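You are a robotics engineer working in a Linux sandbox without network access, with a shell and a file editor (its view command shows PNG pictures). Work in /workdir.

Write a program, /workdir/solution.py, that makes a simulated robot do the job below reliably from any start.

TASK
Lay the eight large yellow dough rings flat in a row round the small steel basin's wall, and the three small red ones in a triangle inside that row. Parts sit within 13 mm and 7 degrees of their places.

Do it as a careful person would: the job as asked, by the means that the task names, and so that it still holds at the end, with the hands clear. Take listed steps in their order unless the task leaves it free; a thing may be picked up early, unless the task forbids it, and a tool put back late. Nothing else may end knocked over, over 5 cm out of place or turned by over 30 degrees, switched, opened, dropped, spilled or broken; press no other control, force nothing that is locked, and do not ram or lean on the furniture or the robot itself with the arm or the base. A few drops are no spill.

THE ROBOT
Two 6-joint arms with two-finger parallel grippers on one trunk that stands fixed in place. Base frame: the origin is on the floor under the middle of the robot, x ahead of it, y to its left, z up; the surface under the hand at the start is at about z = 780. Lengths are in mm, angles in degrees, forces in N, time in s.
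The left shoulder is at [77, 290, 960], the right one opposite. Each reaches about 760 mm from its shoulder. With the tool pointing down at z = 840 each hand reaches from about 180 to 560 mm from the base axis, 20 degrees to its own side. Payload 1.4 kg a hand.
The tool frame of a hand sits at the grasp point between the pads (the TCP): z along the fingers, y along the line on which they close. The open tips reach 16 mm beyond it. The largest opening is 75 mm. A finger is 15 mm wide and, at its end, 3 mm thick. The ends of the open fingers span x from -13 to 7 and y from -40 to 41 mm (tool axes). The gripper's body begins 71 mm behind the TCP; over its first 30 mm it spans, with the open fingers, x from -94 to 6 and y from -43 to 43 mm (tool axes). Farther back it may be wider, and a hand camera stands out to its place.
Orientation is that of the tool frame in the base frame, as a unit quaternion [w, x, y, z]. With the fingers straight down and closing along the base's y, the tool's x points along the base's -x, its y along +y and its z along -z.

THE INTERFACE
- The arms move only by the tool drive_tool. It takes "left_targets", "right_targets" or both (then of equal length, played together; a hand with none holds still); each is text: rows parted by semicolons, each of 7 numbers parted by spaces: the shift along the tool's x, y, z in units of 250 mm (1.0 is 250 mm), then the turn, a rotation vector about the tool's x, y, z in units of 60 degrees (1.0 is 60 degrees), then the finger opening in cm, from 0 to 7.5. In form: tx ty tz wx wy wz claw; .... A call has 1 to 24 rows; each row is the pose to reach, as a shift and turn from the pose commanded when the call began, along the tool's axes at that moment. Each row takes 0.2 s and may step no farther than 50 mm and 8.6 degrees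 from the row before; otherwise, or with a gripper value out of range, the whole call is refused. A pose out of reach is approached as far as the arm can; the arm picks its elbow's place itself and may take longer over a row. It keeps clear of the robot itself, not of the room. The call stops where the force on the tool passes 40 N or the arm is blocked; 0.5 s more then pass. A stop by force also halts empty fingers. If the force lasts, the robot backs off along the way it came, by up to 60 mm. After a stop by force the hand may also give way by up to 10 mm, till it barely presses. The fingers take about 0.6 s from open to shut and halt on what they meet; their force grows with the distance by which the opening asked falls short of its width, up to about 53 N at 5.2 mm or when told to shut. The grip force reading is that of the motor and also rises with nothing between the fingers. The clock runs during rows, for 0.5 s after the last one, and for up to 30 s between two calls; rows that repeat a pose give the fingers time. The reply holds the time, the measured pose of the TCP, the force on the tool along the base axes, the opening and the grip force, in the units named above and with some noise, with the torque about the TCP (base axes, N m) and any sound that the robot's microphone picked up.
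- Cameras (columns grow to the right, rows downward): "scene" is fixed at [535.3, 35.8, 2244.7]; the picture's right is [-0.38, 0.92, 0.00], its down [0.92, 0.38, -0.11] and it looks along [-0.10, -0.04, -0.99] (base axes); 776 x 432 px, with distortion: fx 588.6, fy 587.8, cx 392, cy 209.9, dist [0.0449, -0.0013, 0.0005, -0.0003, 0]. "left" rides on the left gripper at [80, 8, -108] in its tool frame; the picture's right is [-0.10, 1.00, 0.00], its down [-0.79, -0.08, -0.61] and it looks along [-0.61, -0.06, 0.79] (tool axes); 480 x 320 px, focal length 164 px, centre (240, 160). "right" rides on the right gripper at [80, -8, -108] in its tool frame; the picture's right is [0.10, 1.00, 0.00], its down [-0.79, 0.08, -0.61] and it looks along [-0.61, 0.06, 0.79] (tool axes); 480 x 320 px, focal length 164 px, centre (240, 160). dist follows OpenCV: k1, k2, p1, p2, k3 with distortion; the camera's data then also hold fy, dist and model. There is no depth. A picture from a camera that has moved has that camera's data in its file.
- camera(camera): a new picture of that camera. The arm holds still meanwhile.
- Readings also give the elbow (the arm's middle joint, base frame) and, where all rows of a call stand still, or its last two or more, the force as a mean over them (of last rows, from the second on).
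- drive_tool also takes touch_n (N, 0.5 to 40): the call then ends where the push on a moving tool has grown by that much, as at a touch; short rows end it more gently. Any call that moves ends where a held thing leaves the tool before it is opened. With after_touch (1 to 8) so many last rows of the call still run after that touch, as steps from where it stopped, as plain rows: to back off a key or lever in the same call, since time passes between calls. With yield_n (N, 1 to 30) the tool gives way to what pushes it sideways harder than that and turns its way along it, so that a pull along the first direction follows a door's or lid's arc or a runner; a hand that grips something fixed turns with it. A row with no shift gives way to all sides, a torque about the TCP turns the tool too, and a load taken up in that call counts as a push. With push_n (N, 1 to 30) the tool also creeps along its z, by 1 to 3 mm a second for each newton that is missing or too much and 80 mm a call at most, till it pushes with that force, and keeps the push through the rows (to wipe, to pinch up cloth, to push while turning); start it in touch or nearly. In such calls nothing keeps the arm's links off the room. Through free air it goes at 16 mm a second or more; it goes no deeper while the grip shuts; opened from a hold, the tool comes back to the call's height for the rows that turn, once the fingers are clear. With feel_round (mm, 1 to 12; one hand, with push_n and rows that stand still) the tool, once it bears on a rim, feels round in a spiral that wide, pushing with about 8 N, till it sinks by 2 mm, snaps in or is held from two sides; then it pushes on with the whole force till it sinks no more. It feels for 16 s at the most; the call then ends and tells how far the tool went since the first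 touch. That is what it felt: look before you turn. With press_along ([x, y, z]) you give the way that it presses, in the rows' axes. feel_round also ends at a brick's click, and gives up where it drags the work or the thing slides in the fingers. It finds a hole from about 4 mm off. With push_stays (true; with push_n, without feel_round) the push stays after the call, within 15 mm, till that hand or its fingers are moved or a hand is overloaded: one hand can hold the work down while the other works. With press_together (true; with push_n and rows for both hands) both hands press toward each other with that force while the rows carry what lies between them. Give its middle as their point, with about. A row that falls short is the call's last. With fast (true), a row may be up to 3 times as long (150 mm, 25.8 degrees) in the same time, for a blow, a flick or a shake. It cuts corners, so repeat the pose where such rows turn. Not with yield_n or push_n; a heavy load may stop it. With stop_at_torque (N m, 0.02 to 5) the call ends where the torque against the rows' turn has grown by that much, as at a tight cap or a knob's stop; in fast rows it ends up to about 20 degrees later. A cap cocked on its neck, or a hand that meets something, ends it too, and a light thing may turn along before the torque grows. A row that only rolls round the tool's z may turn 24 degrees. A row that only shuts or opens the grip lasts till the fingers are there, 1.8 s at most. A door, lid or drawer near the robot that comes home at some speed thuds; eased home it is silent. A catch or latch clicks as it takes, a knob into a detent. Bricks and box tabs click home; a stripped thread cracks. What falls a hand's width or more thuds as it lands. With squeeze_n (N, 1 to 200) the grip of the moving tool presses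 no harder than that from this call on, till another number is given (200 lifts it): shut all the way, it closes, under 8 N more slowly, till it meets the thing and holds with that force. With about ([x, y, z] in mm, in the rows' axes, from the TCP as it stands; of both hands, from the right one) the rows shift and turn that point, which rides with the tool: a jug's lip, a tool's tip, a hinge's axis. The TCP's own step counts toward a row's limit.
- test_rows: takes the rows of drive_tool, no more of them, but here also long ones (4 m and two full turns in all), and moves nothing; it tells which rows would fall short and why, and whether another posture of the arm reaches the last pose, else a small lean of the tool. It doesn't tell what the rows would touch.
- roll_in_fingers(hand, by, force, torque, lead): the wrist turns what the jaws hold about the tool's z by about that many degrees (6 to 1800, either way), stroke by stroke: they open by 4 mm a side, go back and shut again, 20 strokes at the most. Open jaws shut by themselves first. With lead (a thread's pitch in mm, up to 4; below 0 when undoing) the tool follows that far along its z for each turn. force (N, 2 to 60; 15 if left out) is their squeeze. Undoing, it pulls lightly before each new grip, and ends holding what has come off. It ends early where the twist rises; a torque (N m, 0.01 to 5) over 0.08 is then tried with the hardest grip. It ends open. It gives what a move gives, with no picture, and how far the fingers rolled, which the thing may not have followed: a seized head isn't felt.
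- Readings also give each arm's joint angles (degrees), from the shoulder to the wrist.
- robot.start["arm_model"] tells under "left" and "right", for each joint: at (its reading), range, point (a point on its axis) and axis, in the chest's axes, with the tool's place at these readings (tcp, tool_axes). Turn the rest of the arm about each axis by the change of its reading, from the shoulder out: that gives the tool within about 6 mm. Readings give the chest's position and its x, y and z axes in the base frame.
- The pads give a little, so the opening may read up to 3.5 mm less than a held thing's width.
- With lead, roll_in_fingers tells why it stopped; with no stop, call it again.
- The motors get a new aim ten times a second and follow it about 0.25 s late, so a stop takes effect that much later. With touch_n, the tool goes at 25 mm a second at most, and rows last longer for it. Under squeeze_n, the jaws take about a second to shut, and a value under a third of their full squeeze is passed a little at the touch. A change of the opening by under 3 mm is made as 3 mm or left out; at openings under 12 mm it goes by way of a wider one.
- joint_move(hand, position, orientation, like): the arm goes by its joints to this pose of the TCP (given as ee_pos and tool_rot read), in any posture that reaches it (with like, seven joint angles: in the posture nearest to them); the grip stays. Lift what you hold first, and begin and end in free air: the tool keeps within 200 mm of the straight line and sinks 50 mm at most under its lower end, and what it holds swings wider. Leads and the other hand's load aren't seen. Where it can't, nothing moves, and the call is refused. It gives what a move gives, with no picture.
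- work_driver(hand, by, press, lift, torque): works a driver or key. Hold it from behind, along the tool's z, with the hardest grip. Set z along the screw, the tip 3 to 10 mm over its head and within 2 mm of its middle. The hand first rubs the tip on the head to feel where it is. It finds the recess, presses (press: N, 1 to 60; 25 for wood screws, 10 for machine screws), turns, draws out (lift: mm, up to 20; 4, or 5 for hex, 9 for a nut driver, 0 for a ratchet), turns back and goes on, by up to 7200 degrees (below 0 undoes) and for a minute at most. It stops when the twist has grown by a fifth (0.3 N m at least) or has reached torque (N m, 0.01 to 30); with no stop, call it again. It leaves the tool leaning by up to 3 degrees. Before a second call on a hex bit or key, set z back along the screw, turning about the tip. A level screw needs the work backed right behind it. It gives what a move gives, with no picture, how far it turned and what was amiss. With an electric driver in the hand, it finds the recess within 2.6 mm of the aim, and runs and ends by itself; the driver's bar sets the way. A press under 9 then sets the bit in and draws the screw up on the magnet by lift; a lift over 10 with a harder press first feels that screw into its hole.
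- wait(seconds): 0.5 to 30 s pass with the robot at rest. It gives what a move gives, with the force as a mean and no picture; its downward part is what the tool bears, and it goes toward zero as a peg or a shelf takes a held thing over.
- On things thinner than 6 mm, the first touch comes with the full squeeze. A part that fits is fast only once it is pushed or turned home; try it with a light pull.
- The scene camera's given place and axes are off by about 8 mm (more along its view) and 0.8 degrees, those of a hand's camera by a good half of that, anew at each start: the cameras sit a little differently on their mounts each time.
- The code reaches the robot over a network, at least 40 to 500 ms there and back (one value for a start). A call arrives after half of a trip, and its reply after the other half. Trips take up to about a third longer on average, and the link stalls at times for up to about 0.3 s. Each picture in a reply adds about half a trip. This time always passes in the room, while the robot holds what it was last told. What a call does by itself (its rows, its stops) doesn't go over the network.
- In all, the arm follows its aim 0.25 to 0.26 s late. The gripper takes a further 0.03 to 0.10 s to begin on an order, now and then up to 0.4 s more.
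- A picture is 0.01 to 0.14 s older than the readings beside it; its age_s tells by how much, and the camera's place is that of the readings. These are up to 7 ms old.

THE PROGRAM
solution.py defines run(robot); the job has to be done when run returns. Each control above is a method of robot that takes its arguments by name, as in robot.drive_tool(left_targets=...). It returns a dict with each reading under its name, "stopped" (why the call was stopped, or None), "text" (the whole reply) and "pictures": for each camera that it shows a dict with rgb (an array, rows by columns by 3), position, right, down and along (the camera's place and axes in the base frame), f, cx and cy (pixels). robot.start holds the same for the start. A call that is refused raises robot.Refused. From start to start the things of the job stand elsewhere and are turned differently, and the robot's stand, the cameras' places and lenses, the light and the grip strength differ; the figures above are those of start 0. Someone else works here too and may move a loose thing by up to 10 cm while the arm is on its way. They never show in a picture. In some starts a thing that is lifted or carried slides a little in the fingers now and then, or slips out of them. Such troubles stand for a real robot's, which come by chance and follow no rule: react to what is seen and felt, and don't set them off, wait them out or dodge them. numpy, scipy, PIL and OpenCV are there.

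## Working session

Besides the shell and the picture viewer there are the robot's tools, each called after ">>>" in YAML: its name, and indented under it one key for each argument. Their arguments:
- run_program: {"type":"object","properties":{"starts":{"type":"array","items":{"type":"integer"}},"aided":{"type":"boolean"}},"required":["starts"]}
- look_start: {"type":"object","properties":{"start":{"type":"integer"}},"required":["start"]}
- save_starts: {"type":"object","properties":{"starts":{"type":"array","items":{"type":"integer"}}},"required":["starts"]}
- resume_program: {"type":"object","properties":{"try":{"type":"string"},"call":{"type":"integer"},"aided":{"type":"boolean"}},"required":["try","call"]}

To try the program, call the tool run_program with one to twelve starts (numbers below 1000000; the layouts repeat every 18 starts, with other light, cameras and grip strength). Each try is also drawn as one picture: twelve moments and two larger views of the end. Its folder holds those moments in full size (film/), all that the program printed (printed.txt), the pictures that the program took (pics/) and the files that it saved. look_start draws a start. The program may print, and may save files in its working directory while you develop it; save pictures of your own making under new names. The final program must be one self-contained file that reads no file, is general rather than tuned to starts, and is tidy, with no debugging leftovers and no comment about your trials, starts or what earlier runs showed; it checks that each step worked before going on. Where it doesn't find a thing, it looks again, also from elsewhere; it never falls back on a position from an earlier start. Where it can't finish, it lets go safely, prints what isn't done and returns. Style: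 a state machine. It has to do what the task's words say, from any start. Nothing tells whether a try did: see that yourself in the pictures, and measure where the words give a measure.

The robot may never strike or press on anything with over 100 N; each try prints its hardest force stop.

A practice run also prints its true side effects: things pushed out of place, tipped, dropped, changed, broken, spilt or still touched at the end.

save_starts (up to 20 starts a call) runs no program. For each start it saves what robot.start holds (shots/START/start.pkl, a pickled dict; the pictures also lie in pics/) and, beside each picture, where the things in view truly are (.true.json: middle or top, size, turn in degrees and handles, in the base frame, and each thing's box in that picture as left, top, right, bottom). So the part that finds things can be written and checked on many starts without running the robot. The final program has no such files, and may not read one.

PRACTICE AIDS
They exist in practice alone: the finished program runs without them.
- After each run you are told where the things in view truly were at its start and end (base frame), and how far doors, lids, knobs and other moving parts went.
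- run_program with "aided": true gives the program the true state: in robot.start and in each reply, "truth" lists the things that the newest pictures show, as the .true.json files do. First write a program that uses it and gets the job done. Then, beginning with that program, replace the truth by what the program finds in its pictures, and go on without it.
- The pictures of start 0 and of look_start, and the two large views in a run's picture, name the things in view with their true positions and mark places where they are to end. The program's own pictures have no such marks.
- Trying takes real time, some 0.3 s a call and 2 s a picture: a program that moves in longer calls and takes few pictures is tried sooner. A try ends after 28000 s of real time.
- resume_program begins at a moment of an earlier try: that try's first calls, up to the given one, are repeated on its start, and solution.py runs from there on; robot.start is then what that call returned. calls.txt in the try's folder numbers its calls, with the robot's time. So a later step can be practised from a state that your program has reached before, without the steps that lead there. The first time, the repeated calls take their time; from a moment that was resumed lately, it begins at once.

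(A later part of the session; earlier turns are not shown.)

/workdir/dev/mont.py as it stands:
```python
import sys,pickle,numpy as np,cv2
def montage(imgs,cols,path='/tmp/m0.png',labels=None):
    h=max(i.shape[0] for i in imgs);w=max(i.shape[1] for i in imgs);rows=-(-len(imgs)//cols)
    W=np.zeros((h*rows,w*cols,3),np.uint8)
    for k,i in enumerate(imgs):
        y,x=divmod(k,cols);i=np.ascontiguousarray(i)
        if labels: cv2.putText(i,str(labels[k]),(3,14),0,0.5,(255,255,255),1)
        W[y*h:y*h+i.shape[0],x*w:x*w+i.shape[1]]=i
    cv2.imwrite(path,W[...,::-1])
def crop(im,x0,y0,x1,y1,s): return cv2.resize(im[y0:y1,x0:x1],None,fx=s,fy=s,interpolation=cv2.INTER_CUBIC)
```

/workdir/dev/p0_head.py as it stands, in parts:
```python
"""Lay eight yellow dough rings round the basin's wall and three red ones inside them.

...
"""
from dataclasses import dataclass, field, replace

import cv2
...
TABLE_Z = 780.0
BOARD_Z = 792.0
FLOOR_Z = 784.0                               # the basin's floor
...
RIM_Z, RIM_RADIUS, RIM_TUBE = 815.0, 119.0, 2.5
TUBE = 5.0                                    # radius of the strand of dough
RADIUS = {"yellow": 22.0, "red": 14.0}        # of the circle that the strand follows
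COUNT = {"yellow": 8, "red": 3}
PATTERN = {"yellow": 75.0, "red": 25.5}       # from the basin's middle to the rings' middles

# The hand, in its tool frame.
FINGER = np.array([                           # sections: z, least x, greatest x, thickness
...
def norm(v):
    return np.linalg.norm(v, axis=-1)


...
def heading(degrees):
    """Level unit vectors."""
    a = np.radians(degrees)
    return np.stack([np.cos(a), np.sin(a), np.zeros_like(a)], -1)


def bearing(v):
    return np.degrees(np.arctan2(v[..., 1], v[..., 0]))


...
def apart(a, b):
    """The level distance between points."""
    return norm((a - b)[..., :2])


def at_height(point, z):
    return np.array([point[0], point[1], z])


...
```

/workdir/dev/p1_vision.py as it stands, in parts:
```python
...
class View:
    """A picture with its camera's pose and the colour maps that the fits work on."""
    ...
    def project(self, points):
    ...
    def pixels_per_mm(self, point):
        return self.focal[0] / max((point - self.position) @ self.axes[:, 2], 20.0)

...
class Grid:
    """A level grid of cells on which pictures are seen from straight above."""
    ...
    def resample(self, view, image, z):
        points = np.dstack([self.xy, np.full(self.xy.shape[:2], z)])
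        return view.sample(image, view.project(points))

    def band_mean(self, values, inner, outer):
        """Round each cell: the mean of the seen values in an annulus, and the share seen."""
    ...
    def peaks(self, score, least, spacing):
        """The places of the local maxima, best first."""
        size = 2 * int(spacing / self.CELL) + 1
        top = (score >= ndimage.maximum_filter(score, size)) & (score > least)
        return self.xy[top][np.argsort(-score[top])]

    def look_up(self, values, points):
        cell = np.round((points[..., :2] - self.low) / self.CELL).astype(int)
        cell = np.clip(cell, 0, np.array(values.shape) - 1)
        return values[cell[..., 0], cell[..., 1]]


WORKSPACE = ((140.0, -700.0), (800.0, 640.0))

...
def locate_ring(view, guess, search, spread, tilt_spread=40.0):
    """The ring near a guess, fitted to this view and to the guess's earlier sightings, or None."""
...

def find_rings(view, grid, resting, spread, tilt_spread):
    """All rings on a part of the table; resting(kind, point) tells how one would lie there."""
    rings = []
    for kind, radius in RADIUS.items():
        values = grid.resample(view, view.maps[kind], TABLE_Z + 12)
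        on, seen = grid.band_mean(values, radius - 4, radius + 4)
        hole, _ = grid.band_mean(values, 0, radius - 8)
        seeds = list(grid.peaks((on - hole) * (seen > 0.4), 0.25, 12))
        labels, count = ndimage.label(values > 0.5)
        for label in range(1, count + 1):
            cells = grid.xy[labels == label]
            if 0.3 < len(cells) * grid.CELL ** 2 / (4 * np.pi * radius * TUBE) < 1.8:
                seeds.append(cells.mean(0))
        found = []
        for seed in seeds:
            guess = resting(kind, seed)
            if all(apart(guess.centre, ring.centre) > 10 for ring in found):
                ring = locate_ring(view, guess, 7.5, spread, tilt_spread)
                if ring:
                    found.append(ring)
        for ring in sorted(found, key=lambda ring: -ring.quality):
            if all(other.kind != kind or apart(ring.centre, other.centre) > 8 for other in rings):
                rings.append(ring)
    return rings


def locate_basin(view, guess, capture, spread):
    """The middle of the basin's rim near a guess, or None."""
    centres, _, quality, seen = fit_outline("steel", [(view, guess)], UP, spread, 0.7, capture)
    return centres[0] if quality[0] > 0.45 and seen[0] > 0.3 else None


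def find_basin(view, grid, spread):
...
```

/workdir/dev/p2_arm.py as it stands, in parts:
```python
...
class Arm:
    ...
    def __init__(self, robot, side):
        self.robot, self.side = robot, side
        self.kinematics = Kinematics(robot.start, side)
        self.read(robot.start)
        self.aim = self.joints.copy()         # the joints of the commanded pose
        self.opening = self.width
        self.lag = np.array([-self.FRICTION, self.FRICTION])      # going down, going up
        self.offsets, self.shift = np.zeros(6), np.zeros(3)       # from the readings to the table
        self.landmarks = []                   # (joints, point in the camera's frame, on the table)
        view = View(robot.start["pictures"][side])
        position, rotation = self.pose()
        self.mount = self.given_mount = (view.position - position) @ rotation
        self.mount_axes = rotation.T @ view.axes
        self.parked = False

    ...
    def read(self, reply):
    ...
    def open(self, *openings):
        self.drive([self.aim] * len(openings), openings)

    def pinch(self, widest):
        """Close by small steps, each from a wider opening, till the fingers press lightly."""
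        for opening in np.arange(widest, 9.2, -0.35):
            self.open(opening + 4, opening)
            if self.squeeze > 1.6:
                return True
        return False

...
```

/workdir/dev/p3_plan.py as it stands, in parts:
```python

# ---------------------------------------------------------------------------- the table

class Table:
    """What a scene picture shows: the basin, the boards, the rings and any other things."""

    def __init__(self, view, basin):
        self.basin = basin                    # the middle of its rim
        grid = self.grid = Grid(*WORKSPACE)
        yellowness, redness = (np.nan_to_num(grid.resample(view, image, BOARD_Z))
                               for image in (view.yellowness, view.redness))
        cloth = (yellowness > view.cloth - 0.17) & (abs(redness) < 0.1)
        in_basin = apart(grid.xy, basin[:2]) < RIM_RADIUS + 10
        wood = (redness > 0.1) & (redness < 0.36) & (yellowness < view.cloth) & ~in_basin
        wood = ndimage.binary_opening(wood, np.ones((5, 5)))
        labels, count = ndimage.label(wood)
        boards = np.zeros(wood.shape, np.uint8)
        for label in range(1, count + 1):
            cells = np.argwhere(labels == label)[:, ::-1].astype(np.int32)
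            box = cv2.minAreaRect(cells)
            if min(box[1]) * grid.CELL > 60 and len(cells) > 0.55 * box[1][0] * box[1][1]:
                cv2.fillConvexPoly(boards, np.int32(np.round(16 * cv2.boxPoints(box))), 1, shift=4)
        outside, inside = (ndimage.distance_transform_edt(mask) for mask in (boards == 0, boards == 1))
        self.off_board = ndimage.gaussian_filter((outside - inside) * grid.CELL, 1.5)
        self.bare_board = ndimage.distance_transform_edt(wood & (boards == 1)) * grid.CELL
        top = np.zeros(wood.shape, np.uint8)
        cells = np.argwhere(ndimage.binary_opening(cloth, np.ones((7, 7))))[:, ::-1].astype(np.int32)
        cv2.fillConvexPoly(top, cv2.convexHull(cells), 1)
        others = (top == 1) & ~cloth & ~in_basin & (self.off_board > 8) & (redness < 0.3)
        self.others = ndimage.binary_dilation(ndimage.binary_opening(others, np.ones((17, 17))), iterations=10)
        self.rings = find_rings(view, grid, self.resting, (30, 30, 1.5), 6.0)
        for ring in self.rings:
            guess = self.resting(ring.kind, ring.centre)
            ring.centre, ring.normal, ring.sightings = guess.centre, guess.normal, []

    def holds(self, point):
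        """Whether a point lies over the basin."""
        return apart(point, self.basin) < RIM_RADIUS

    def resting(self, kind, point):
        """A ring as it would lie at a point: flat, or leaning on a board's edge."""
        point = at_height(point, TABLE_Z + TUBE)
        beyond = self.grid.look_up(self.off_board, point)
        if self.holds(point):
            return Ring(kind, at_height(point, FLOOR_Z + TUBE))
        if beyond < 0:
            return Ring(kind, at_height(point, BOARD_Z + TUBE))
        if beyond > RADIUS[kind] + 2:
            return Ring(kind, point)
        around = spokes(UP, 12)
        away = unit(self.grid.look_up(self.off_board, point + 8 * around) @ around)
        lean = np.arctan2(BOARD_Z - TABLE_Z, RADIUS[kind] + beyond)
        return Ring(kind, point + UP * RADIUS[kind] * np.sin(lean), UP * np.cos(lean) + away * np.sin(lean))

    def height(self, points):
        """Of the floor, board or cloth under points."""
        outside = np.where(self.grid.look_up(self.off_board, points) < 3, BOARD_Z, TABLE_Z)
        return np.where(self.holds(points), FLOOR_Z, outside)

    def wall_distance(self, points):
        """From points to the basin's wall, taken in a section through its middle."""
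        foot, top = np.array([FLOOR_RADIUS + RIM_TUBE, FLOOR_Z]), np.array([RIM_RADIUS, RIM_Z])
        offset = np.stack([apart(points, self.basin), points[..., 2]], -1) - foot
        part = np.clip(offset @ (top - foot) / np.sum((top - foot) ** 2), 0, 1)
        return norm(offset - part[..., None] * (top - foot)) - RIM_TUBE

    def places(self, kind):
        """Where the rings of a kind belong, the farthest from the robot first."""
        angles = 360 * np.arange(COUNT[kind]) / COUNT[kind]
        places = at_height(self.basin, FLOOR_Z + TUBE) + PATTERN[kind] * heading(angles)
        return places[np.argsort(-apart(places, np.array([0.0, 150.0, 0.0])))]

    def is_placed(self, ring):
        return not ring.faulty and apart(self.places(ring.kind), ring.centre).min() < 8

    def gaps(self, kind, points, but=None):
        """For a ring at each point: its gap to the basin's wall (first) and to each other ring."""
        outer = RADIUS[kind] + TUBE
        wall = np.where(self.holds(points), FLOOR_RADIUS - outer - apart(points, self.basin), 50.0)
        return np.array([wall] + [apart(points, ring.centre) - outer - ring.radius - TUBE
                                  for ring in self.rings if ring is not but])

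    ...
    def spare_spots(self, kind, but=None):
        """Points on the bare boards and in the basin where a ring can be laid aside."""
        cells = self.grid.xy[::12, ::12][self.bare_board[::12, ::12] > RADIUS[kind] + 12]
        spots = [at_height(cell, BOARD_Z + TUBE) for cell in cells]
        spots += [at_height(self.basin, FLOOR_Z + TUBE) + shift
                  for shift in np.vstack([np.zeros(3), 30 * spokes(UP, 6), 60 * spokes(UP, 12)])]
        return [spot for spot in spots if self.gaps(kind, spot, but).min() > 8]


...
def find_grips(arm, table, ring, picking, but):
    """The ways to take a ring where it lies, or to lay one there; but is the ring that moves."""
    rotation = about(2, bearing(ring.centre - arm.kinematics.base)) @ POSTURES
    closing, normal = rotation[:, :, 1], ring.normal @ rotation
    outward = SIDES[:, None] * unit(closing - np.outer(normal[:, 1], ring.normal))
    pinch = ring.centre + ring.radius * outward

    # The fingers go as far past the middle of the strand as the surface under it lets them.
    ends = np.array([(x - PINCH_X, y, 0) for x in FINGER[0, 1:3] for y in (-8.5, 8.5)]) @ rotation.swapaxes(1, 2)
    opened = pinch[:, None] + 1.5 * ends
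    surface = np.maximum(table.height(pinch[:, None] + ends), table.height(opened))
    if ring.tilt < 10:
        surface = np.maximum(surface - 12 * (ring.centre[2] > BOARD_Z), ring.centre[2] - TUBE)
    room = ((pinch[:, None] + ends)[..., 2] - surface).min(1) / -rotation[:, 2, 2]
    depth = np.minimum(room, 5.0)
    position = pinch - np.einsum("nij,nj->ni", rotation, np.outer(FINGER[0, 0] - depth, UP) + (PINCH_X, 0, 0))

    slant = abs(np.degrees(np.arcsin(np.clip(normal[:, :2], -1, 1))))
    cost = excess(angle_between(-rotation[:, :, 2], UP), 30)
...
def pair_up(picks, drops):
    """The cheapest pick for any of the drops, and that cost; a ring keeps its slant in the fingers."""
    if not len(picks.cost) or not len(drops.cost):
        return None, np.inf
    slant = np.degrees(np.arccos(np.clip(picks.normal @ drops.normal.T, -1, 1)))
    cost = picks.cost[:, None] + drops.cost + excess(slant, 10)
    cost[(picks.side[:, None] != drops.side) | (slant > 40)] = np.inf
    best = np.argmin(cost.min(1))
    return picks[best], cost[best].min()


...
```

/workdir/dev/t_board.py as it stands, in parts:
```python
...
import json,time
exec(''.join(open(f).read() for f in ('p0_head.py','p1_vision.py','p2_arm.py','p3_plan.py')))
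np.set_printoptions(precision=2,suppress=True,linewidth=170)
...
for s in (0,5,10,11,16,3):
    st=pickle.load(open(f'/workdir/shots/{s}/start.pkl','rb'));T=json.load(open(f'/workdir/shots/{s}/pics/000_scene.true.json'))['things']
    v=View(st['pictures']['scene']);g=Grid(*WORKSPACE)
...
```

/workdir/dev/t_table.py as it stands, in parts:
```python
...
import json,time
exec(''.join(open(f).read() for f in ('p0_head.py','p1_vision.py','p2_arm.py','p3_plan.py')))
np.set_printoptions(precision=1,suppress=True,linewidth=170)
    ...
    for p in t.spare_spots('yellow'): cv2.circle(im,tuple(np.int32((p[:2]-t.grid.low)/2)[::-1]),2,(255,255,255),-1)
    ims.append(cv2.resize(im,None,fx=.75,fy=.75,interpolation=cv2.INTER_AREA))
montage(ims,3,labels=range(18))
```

```bash
cd /workdir/dev; export OMP_NUM_THREADS=1; python - <<'E'
import re
s=open('p3_plan.py').read()
a=s.index('class Table:'); b=s.index('    def holds(self, point):')
s=s[:a]+'''class Table:
    """What a scene picture shows: the basin, the boards, the rings and any other things."""

    def __init__(self, view, basin):
        self.basin = basin                    # the middle of its rim
        self.phase = dict.fromkeys(COUNT, 0.0)            # how the row and the triangle are turned
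        grid = self.grid = Grid(*WORKSPACE)
        yellowness, redness, light = (np.nan_to_num(grid.resample(view, image, BOARD_Z))
                                      for image in (view.yellowness, view.redness, view.rgb[..., 1]))
        cloth = (yellowness > view.cloth - 0.13) & (abs(redness) < 0.1)
        redness -= np.median(redness[cloth])
        cloth &= redness > -0.06
        top = np.zeros(cloth.shape, np.uint8)
        cv2.fillConvexPoly(top, cv2.convexHull(cells_of(opened(cloth, 7))), 1)
        covered = (top == 1) & ~cloth & (apart(grid.xy, basin[:2]) > RIM_RADIUS + 10) & (redness < 0.3)

        wood = opened(covered & (redness > 0.04) & (yellowness < view.cloth - 0.1), 4)
        labels, count = ndimage.label(wood)
        boards = np.zeros(wood.shape, np.uint8)
        for label in range(1, count + 1):
            part = labels == label
            box = cv2.minAreaRect(cells_of(part))
            dark, bright = np.percentile(light[part], [15, 85])
            if min(box[1]) * grid.CELL > 60 and part.sum() > 0.45 * np.prod(box[1]) and bright < 1.6 * dark:
                cv2.fillConvexPoly(boards, np.int32(np.round(16 * cv2.boxPoints(box))), 1, shift=4)
        outside, inside = (ndimage.distance_transform_edt(boards == value) for value in (0, 1))
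        self.off_board = ndimage.gaussian_filter((outside - inside) * grid.CELL, 1.5)
        self.others = ndimage.binary_dilation(opened(covered & (self.off_board > 8), 15), iterations=12)

        rings = sorted(find_rings(view, grid, self.resting, (30, 30, 1.5), 6.0), key=lambda ring: -ring.quality)
        self.rings = []
        for ring in rings:
            if self.lacks(ring.kind):
                self.rings.append(self.resting(ring.kind, ring.centre))

    def inherit(self, earlier):
        """Take over what was known of the rings that have not moved, or that this picture misses."""
        for old in earlier.rings:
            ring = self.ring_at(old.kind, old.centre)
            if ring:
                ring.faulty, ring.tries = old.faulty, old.tries
                if old.examined:
                    ring.centre[2], ring.normal, ring.examined = old.centre[2], old.normal, True
            elif self.lacks(old.kind):
                self.rings.append(old)
        for kind, phase in earlier.phase.items():
            centres = [ring.centre for ring in self.rings if ring.kind == kind and self.holds(ring.centre)]
            self.phase[kind] = max([phase] + [bearing(centre - self.basin) for centre in centres], key=lambda turned:
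                                   sum(apart(self.places(kind, turned), c).min() < TOLERANCE for c in centres))

    def take_in(self, seen):
        """Bring the rings up to date with those that a hand camera has seen."""
        for ring in seen:
            known = self.ring_at(ring.kind, ring.centre)
            if known:
                known.centre = at_height(ring.centre, known.centre[2])
            else:
                self.rings.append(self.resting(ring.kind, ring.centre))

    def ring_at(self, kind, point):
        return next((ring for ring in self.rings if ring.kind == kind and apart(ring.centre, point) < 8), None)

    def lacks(self, kind):
        return sum(ring.kind == kind for ring in self.rings) < COUNT[kind]

'''+s[b:]
s=s.replace('''# ---------------------------------------------------------------------------- the table

''','''# ---------------------------------------------------------------------------- the table

def opened(mask, size):
    """A mask without its parts that are narrower than so many cells."""
    return ndimage.binary_opening(mask, np.ones((size, size)))


def cells_of(mask):
    return np.argwhere(mask)[:, ::-1].astype(np.int32)


''')
a=s.index('    def places(self, kind):'); b=s.index('    def gaps(self')
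s=s[:a]+'''    def places(self, kind, phase=None):
        """Where the rings of a kind belong."""
        angles = (self.phase[kind] if phase is None else phase) + 360 * np.arange(COUNT[kind]) / COUNT[kind]
        return at_height(self.basin, FLOOR_Z + TUBE) + PATTERN[kind] * heading(angles)

    def is_placed(self, ring):
        return not ring.faulty and apart(self.places(ring.kind), ring.centre).min() < TOLERANCE

    def free_places(self, kind):
        """The places that still want a ring, the farthest from the robot first."""
        placed = [ring for ring in self.rings if ring.kind == kind and self.is_placed(ring)]
        free = [place for place in self.places(kind) if all(apart(place, ring.centre) > TOLERANCE for ring in placed)]
        return sorted(free, key=lambda place: -norm(place[:2]))

'''+s[b:]
s=s.replace("cells = self.grid.xy[::12, ::12][self.bare_board[::12, ::12] > RADIUS[kind] + 12]","cells = self.grid.xy[::12, ::12][self.off_board[::12, ::12] < -RADIUS[kind] - 8]")
s=s.replace("    opened = pinch[:, None] + 1.5 * ends\n    surface = np.maximum(table.height(pinch[:, None] + ends), table.height(opened))","    surface = np.maximum(*(table.height(pinch[:, None] + spread * ends) for spread in (1.0, 1.5)))")
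open('p3_plan.py','w').write(s)
s=open('p0_head.py').read()
s=s.replace('''to the rings' middles
''','''to the rings' middles
TOLERANCE = 8.0                               # a ring farther than this from its place is laid anew
''')
s=s.replace("from dataclasses import dataclass, field, replace\n","from collections import Counter\nfrom dataclasses import dataclass, field, replace\nfrom enum import Enum\n")
open('p0_head.py','w').write(s)
s=open('p1_vision.py').read()
s=s.replace("WORKSPACE = ((140.0, -700.0), (800.0, 640.0))","WORKSPACE = ((140.0, -740.0), (860.0, 760.0))")
open('p1_vision.py','w').write(s)
E
sed -i 's/fx=.75,fy=.75/fx=.62,fy=.62/' t_table.py; python t_table.py
```

```text
0 1.2s 9 11 0 res 0.8 y20/24
1 1.1s 11 11 0 res 0.8 y18/17 r27/32
2 0.9s 10 11 0 res 2.1 y21/30 y23/27 y18/19
3 1.2s 8 11 0 res 1.1 y20/20
4 1.1s 11 11 0 res 1.7 y0/20 y0/23 y0/29 y0/22 r39/47 r38/46
5 1.1s 11 11 0 res 2.2 r31/0
6 1.0s 9 11 0 res 2.2 y19/21 y27/0 r27/25 y0/26
7 1.0s 9 11 0 res 1.6 y19/20 r24/24 y19/20
8 0.9s 11 11 0 res 1.0 y25/28 r31/39
9 1.4s 11 11 0 res 0.7 
10 1.4s 11 11 0 res 1.4 y23/18 y21/24
11 0.9s 11 11 0 res 1.1 y18/19 r26/27 y27/0
12 0.8s 11 11 0 res 1.3 
13 0.9s 8 11 0 res 1.7 r31/37 r28/32
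14 1.1s 11 11 0 res 0.9 y0/24 r30/36 y25/18 r34/40
15 1.6s 10 11 0 res 0.7 y20/18
16 1.1s 8 11 0 res 0.8 y17/20 y0/26
17 1.3s 7 11 0 res 0.7 y20/21 y20/25 r25/37
```

View /tmp/m0.png

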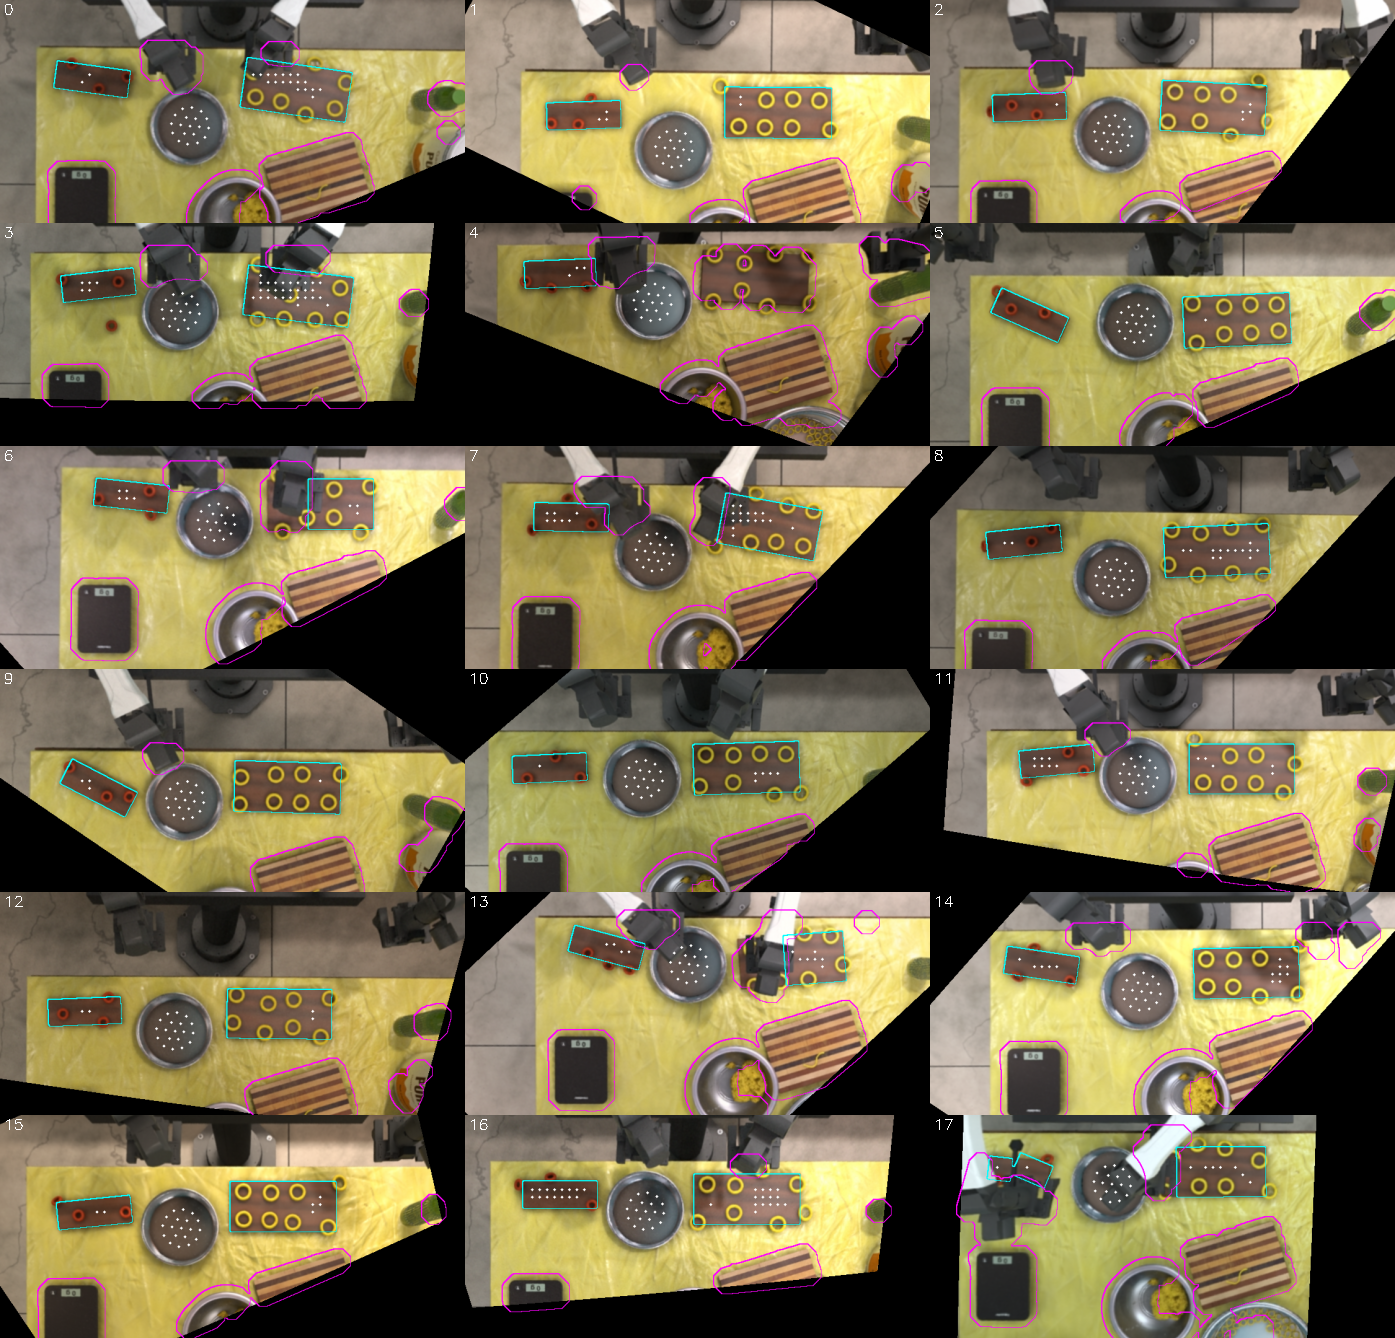

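```bash
cd /workdir/dev; export OMP_NUM_THREADS=1; cat > t_tmp.py <<'E'
from mont import *
import json,time
src=''.join(open(f).read() for f in ('p0_head.py','p1_vision.py','p2_arm.py','p3_plan.py'))
src=src.replace("            if min(box[1]) * grid.CELL > 60 and","            if min(box[1]) * grid.CELL > 60: print('   (%d x %d fill %.2f ratio %.2f grad %.3f)'%(2*max(box[1]),2*min(box[1]),part.sum()/np.prod(box[1]),bright/dark,np.median((ndimage.gaussian_gradient_magnitude(light,1)/(light+1))[part])),end='')\n            if min(box[1]) * grid.CELL > 60 and")
exec(src)
np.set_printoptions(precision=2,suppress=True,linewidth=170)
ims=[];lab=[]
for s in range(18):
    st=pickle.load(open(f'/workdir/shots/{s}/start.pkl','rb'));T=json.load(open(f'/workdir/shots/{s}/pics/000_scene.true.json'))['things']
    v=View(st['pictures']['scene']);b=find_basin(v,Grid(*WORKSPACE),(30,30,1.5));print(s,end='');t=Table(v,b);print()
    A=np.array([r.centre for r in t.rings])
    for x in T:
        if 'dough ring' in x['name'] and apart(A,np.array(x['centre'])).min()>35:
            l,tp,r,bt=x['box'];cx,cy=int((l+r)/2),int((tp+bt)/2)
            ims.append(crop(st['pictures']['scene']['rgb'],max(cx-20,0),max(cy-20,0),cx+20,cy+20,4));lab.append('%d t%d'%(s,x['tilt']))
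montage(ims,8,labels=lab)
E
python t_tmp.py
```

```text
0   (240 x 89 fill 0.86 ratio 1.31 grad 0.018)   (344 x 163 fill 0.64 ratio 1.25 grad 0.011)   (306 x 191 fill 0.85 ratio 2.05 grad 0.062)
1   (346 x 165 fill 0.66 ratio 1.19 grad 0.013)   (239 x 89 fill 0.87 ratio 1.20 grad 0.015)   (302 x 73 fill 0.93 ratio 2.04 grad 0.069)   (318 x 108 fill 0.46 ratio 2.11 grad 0.075)
2   (339 x 162 fill 0.69 ratio 1.25 grad 0.012)   (238 x 87 fill 0.86 ratio 1.32 grad 0.019)   (297 x 70 fill 0.87 ratio 2.04 grad 0.058)
3   (237 x 87 fill 0.91 ratio 1.32 grad 0.021)   (343 x 163 fill 0.54 ratio 1.30 grad 0.012)   (299 x 72 fill 0.96 ratio 1.98 grad 0.050)   (320 x 116 fill 0.54 ratio 2.23 grad 0.087)
4   (346 x 166 fill 0.76 ratio 1.68 grad 0.017)   (231 x 89 fill 0.90 ratio 1.20 grad 0.017)   (306 x 214 fill 0.85 ratio 2.15 grad 0.051)
5   (239 x 88 fill 0.85 ratio 1.31 grad 0.020)   (346 x 166 fill 0.60 ratio 1.30 grad 0.014)   (302 x 81 fill 0.89 ratio 1.88 grad 0.041)
6   (240 x 90 fill 0.84 ratio 1.23 grad 0.017)   (212 x 164 fill 0.56 ratio 1.27 grad 0.011)   (160 x 124 fill 0.34 ratio 1.39 grad 0.035)   (299 x 86 fill 0.84 ratio 1.87 grad 0.045)Traceback (most recent call last):
  File "/workdir/dev/t_tmp.py", line 14, in <module>
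    l,tp,r,bt=x['box'];cx,cy=int((l+r)/2),int((tp+bt)/2)
              ~^^^^^^^
KeyError: 'box'
```

View /tmp/m0.png

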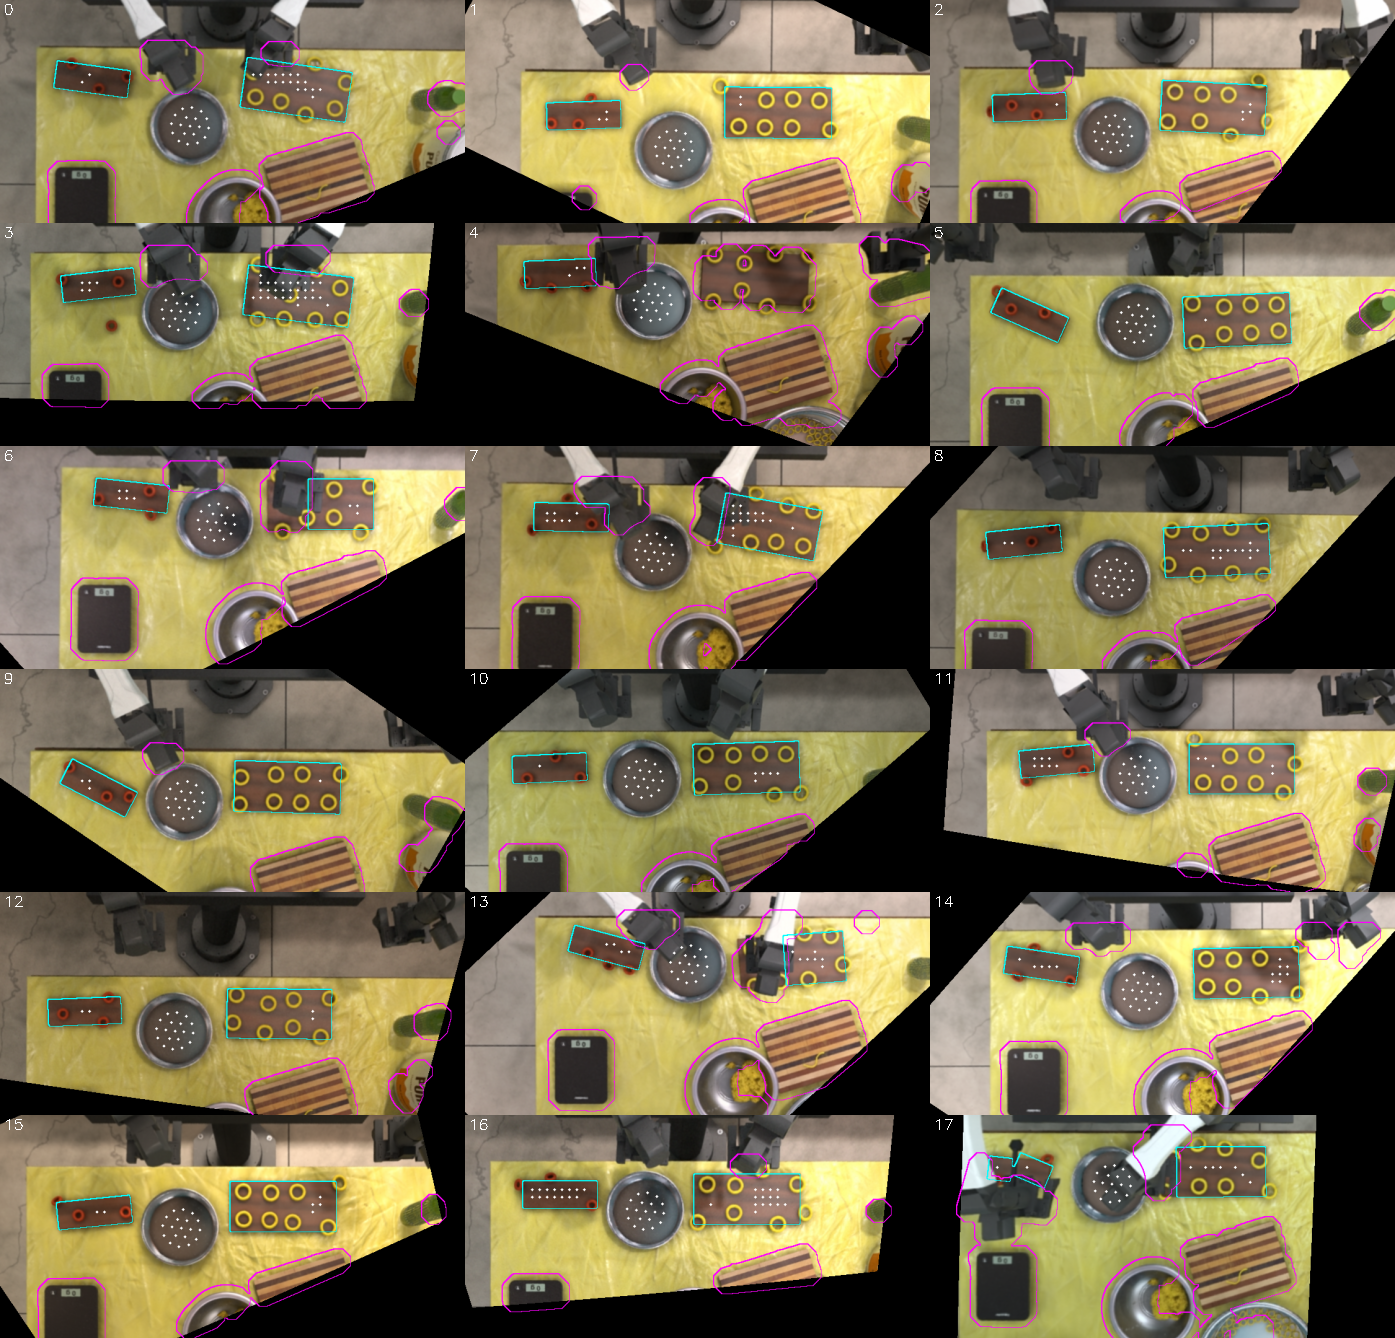

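```bash
cd /workdir/dev; export OMP_NUM_THREADS=1; python - <<'E'
s=open('p3_plan.py').read()
s=s.replace('''            dark, bright = np.percentile(light[part], [15, 85])
            if min(box[1]) * grid.CELL > 60 and part.sum() > 0.45 * np.prod(box[1]) and bright < 1.6 * dark:
''','''            plain = np.median(grain[part]) < 0.032
            if plain and min(box[1]) * grid.CELL > 60 and part.sum() > 0.45 * np.prod(box[1]):
''')
s=s.replace('''        labels, count = ndimage.label(wood)
''','''        grain = ndimage.gaussian_gradient_magnitude(light, 1) / (light + 1)
        labels, count = ndimage.label(wood)
''')
s=s.replace("        cloth &= redness > -0.06\n","        cloth &= (redness > -0.03) | (light > 0.8 * np.median(light[cloth]))\n")
open('p3_plan.py','w').write(s)
E
cat > t_tmp.py <<'E'
from mont import *
import json,time
src=''.join(open(f).read() for f in ('p0_head.py','p1_vision.py','p2_arm.py','p3_plan.py'))
exec(src)
np.set_printoptions(precision=2,suppress=True,linewidth=170)
ims=[];lab=[]
for s in range(18):
    st=pickle.load(open(f'/workdir/shots/{s}/start.pkl','rb'));T=json.load(open(f'/workdir/shots/{s}/pics/000_scene.true.json'))['things']
    v=View(st['pictures']['scene']);b=find_basin(v,Grid(*WORKSPACE),(30,30,1.5));t=Table(v,b)
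    A=np.array([r.centre for r in t.rings]); off=b-[x for x in T if 'basin' in x['name']][0]['centre'];off[2]=0
    for x in T:
        if 'dough ring' in x['name'] and apart(A,np.array(x['centre'])+off).min()>25:
            cx,cy=np.int32(v.project(np.array(x['centre'])+off))
            ims.append(crop(st['pictures']['scene']['rgb'],max(cx-20,0),max(cy-20,0),cx+20,cy+20,4));lab.append('%d t%d'%(s,x['tilt']))
    for x in T:
        if 'ottle' in x['name']: print(s,x['name'],np.round(x.get('centre',x.get('top'))),t.grid.look_up(t.others,np.array(x.get('centre',x.get('top')))+off-[0,35,0]))
montage(ims,8,labels=lab)
E
python t_tmp.py
```

```text
1 bottle cap [ 560.  692. 1028.] True
1 green water bottle [560. 692. 907.] True
2 bottle cap [ 510.  592. 1028.] False
2 green water bottle [510. 592. 907.] False
4 bottle cap [ 360.  592. 1028.] True
4 green water bottle [360. 592. 907.] True
8 bottle cap [ 510.  592. 1028.] False
8 green water bottle [510. 592. 907.] False
9 bottle cap [ 560.  592. 1028.] True
9 green water bottle [560. 592. 907.] True
11 bottle cap [ 510.  692. 1028.] True
11 green water bottle [510. 692. 907.] True
12 bottle cap [ 560.  592. 1028.] True
12 green water bottle [560. 592. 907.] True
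14 bottle cap [ 410.  692. 1028.] False
14 green water bottle [410. 692. 907.] False
15 bottle cap [ 460.  592. 1028.] True
15 green water bottle [460. 592. 907.] True
```

View /tmp/m0.png

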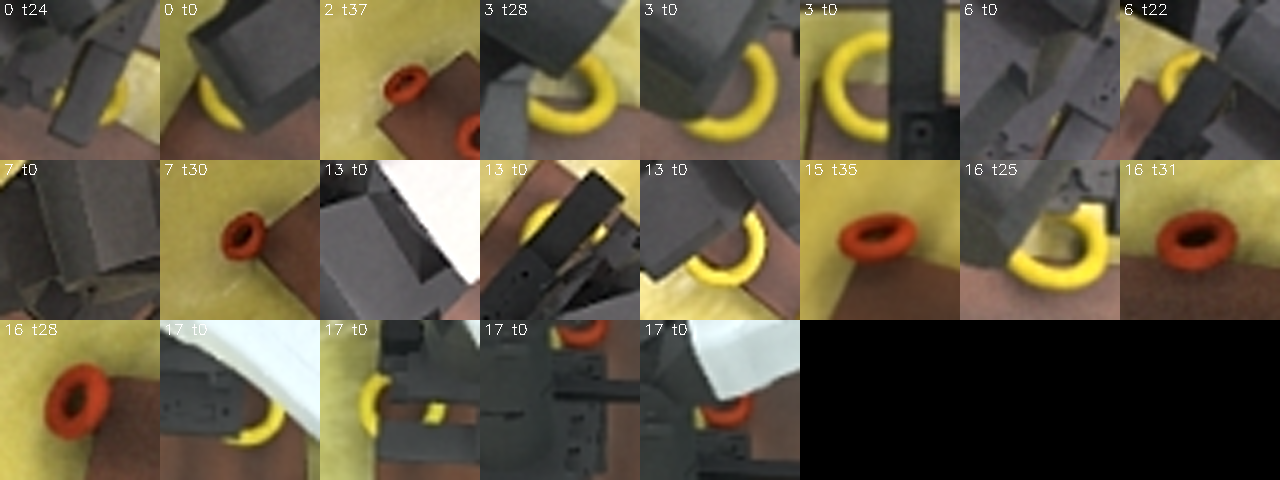

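```bash
cd /workdir/dev; export OMP_NUM_THREADS=1; python - <<'E'
s=open('p1_vision.py').read()
a=s.index('def find_rings('); b=s.index('def locate_basin(')
s=s[:a]+'''def find_rings(view, grid, resting, spread, tilt_spread):
    """All rings on a part of the table, the surest first; resting(kind, point) tells how one would lie."""
    rings = []
    for kind, radius in RADIUS.items():
        values = grid.resample(view, view.maps[kind], TABLE_Z + 12)
        on, seen = grid.band_mean(values, radius - 4, radius + 4)
        hole, _ = grid.band_mean(values, 0, radius - 8)
        labels, count = ndimage.label(values > 0.5)
        blobs = [grid.xy[labels == label] for label in range(1, count + 1)]
        blobs = [cells for cells in blobs if 0.3 < len(cells) * grid.CELL ** 2 / (4 * np.pi * radius * TUBE) < 1.8]
        found = []
        for seed in [*grid.peaks((on - hole) * (seen > 0.4), 0.25, 12), *(cells.mean(0) for cells in blobs)]:
            guess = resting(kind, seed)
            if all(apart(guess.centre, ring.centre) > 10 for ring in found):
                found += filter(None, [locate_ring(view, guess, 7.5, spread, tilt_spread)])
        for cells in blobs:                   # from afar, a leaning ring may show no hole
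            guess = resting(kind, cells.mean(0))
            if (view.pixels_per_mm(guess.centre) * (radius - TUBE) < 5
                    and abs(norm(cells - cells.mean(0)).max() - radius - TUBE) < 5):
                found.append(guess)
        for ring in sorted(found, key=lambda ring: -ring.quality):
            if all(other.kind != kind or apart(ring.centre, other.centre) > 10 for other in rings):
                rings.append(ring)
    return rings


'''+s[b:]
s=s.replace("    return None\n\n\n\ndef find_fingertip","    return None\n\n\ndef find_fingertip")
s=s.rstrip('\n')+'\n'
open('p1_vision.py','w').write(s)
s=open('p3_plan.py').read()
s=s.replace('''        self.others = ndimage.binary_dilation(opened(covered & (self.off_board > 8), 15), iterations=12)

        rings = sorted(find_rings(view, grid, self.resting, (30, 30, 1.5), 6.0), key=lambda ring: -ring.quality)
        self.rings = []
        for ring in rings:
''','''        others = opened(covered & (self.off_board > 8), 15) | (light == 0)      # or what is out of sight
        self.others = ndimage.binary_dilation(others, iterations=12)

        self.rings = []
        for ring in find_rings(view, grid, self.resting, (30, 30, 1.5), 6.0):
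''')
open('p3_plan.py','w').write(s)
E
python t_tmp.py | head -0; python t_table.py
```

```text
0 0.8s 9 11 0 res 0.8 y20/24
1 0.9s 11 11 0 res 0.8 y18/17 r27/32
2 0.8s 11 11 0 res 2.1 y21/30 y23/27 y18/19 r34/37
3 1.0s 8 11 0 res 1.1 y20/20
4 1.2s 11 11 0 res 1.5 y22/20 y0/23 y26/29 y21/22 r39/47 r38/46
5 0.9s 11 11 0 res 2.2 r31/0
6 0.9s 9 11 0 res 2.2 y19/21 y27/0 y0/26 r27/25
7 0.8s 10 11 0 res 1.6 y19/20 y19/20 r24/24 r33/30
8 0.8s 11 11 0 res 1.0 y25/28 r31/39
9 0.9s 11 11 0 res 0.7 
10 0.9s 11 11 0 res 1.4 y23/18 y21/24
11 0.9s 11 11 0 res 1.1 y18/19 y27/0 r26/27
12 0.8s 11 11 0 res 1.3 
13 0.9s 8 11 0 res 1.7 r31/37 r28/32
14 1.0s 11 11 0 res 0.9 y0/24 y25/18 r30/36 r34/40
15 1.0s 11 11 0 res 0.7 y20/18 r34/35
16 0.8s 10 11 0 res 1.2 y17/20 y0/26 r26/31 r26/28
17 0.8s 7 11 0 res 0.7 y20/21 y20/25 r25/37Exception ignored on flushing sys.stdout:
BrokenPipeError: [Errno 32] Broken pipe
```

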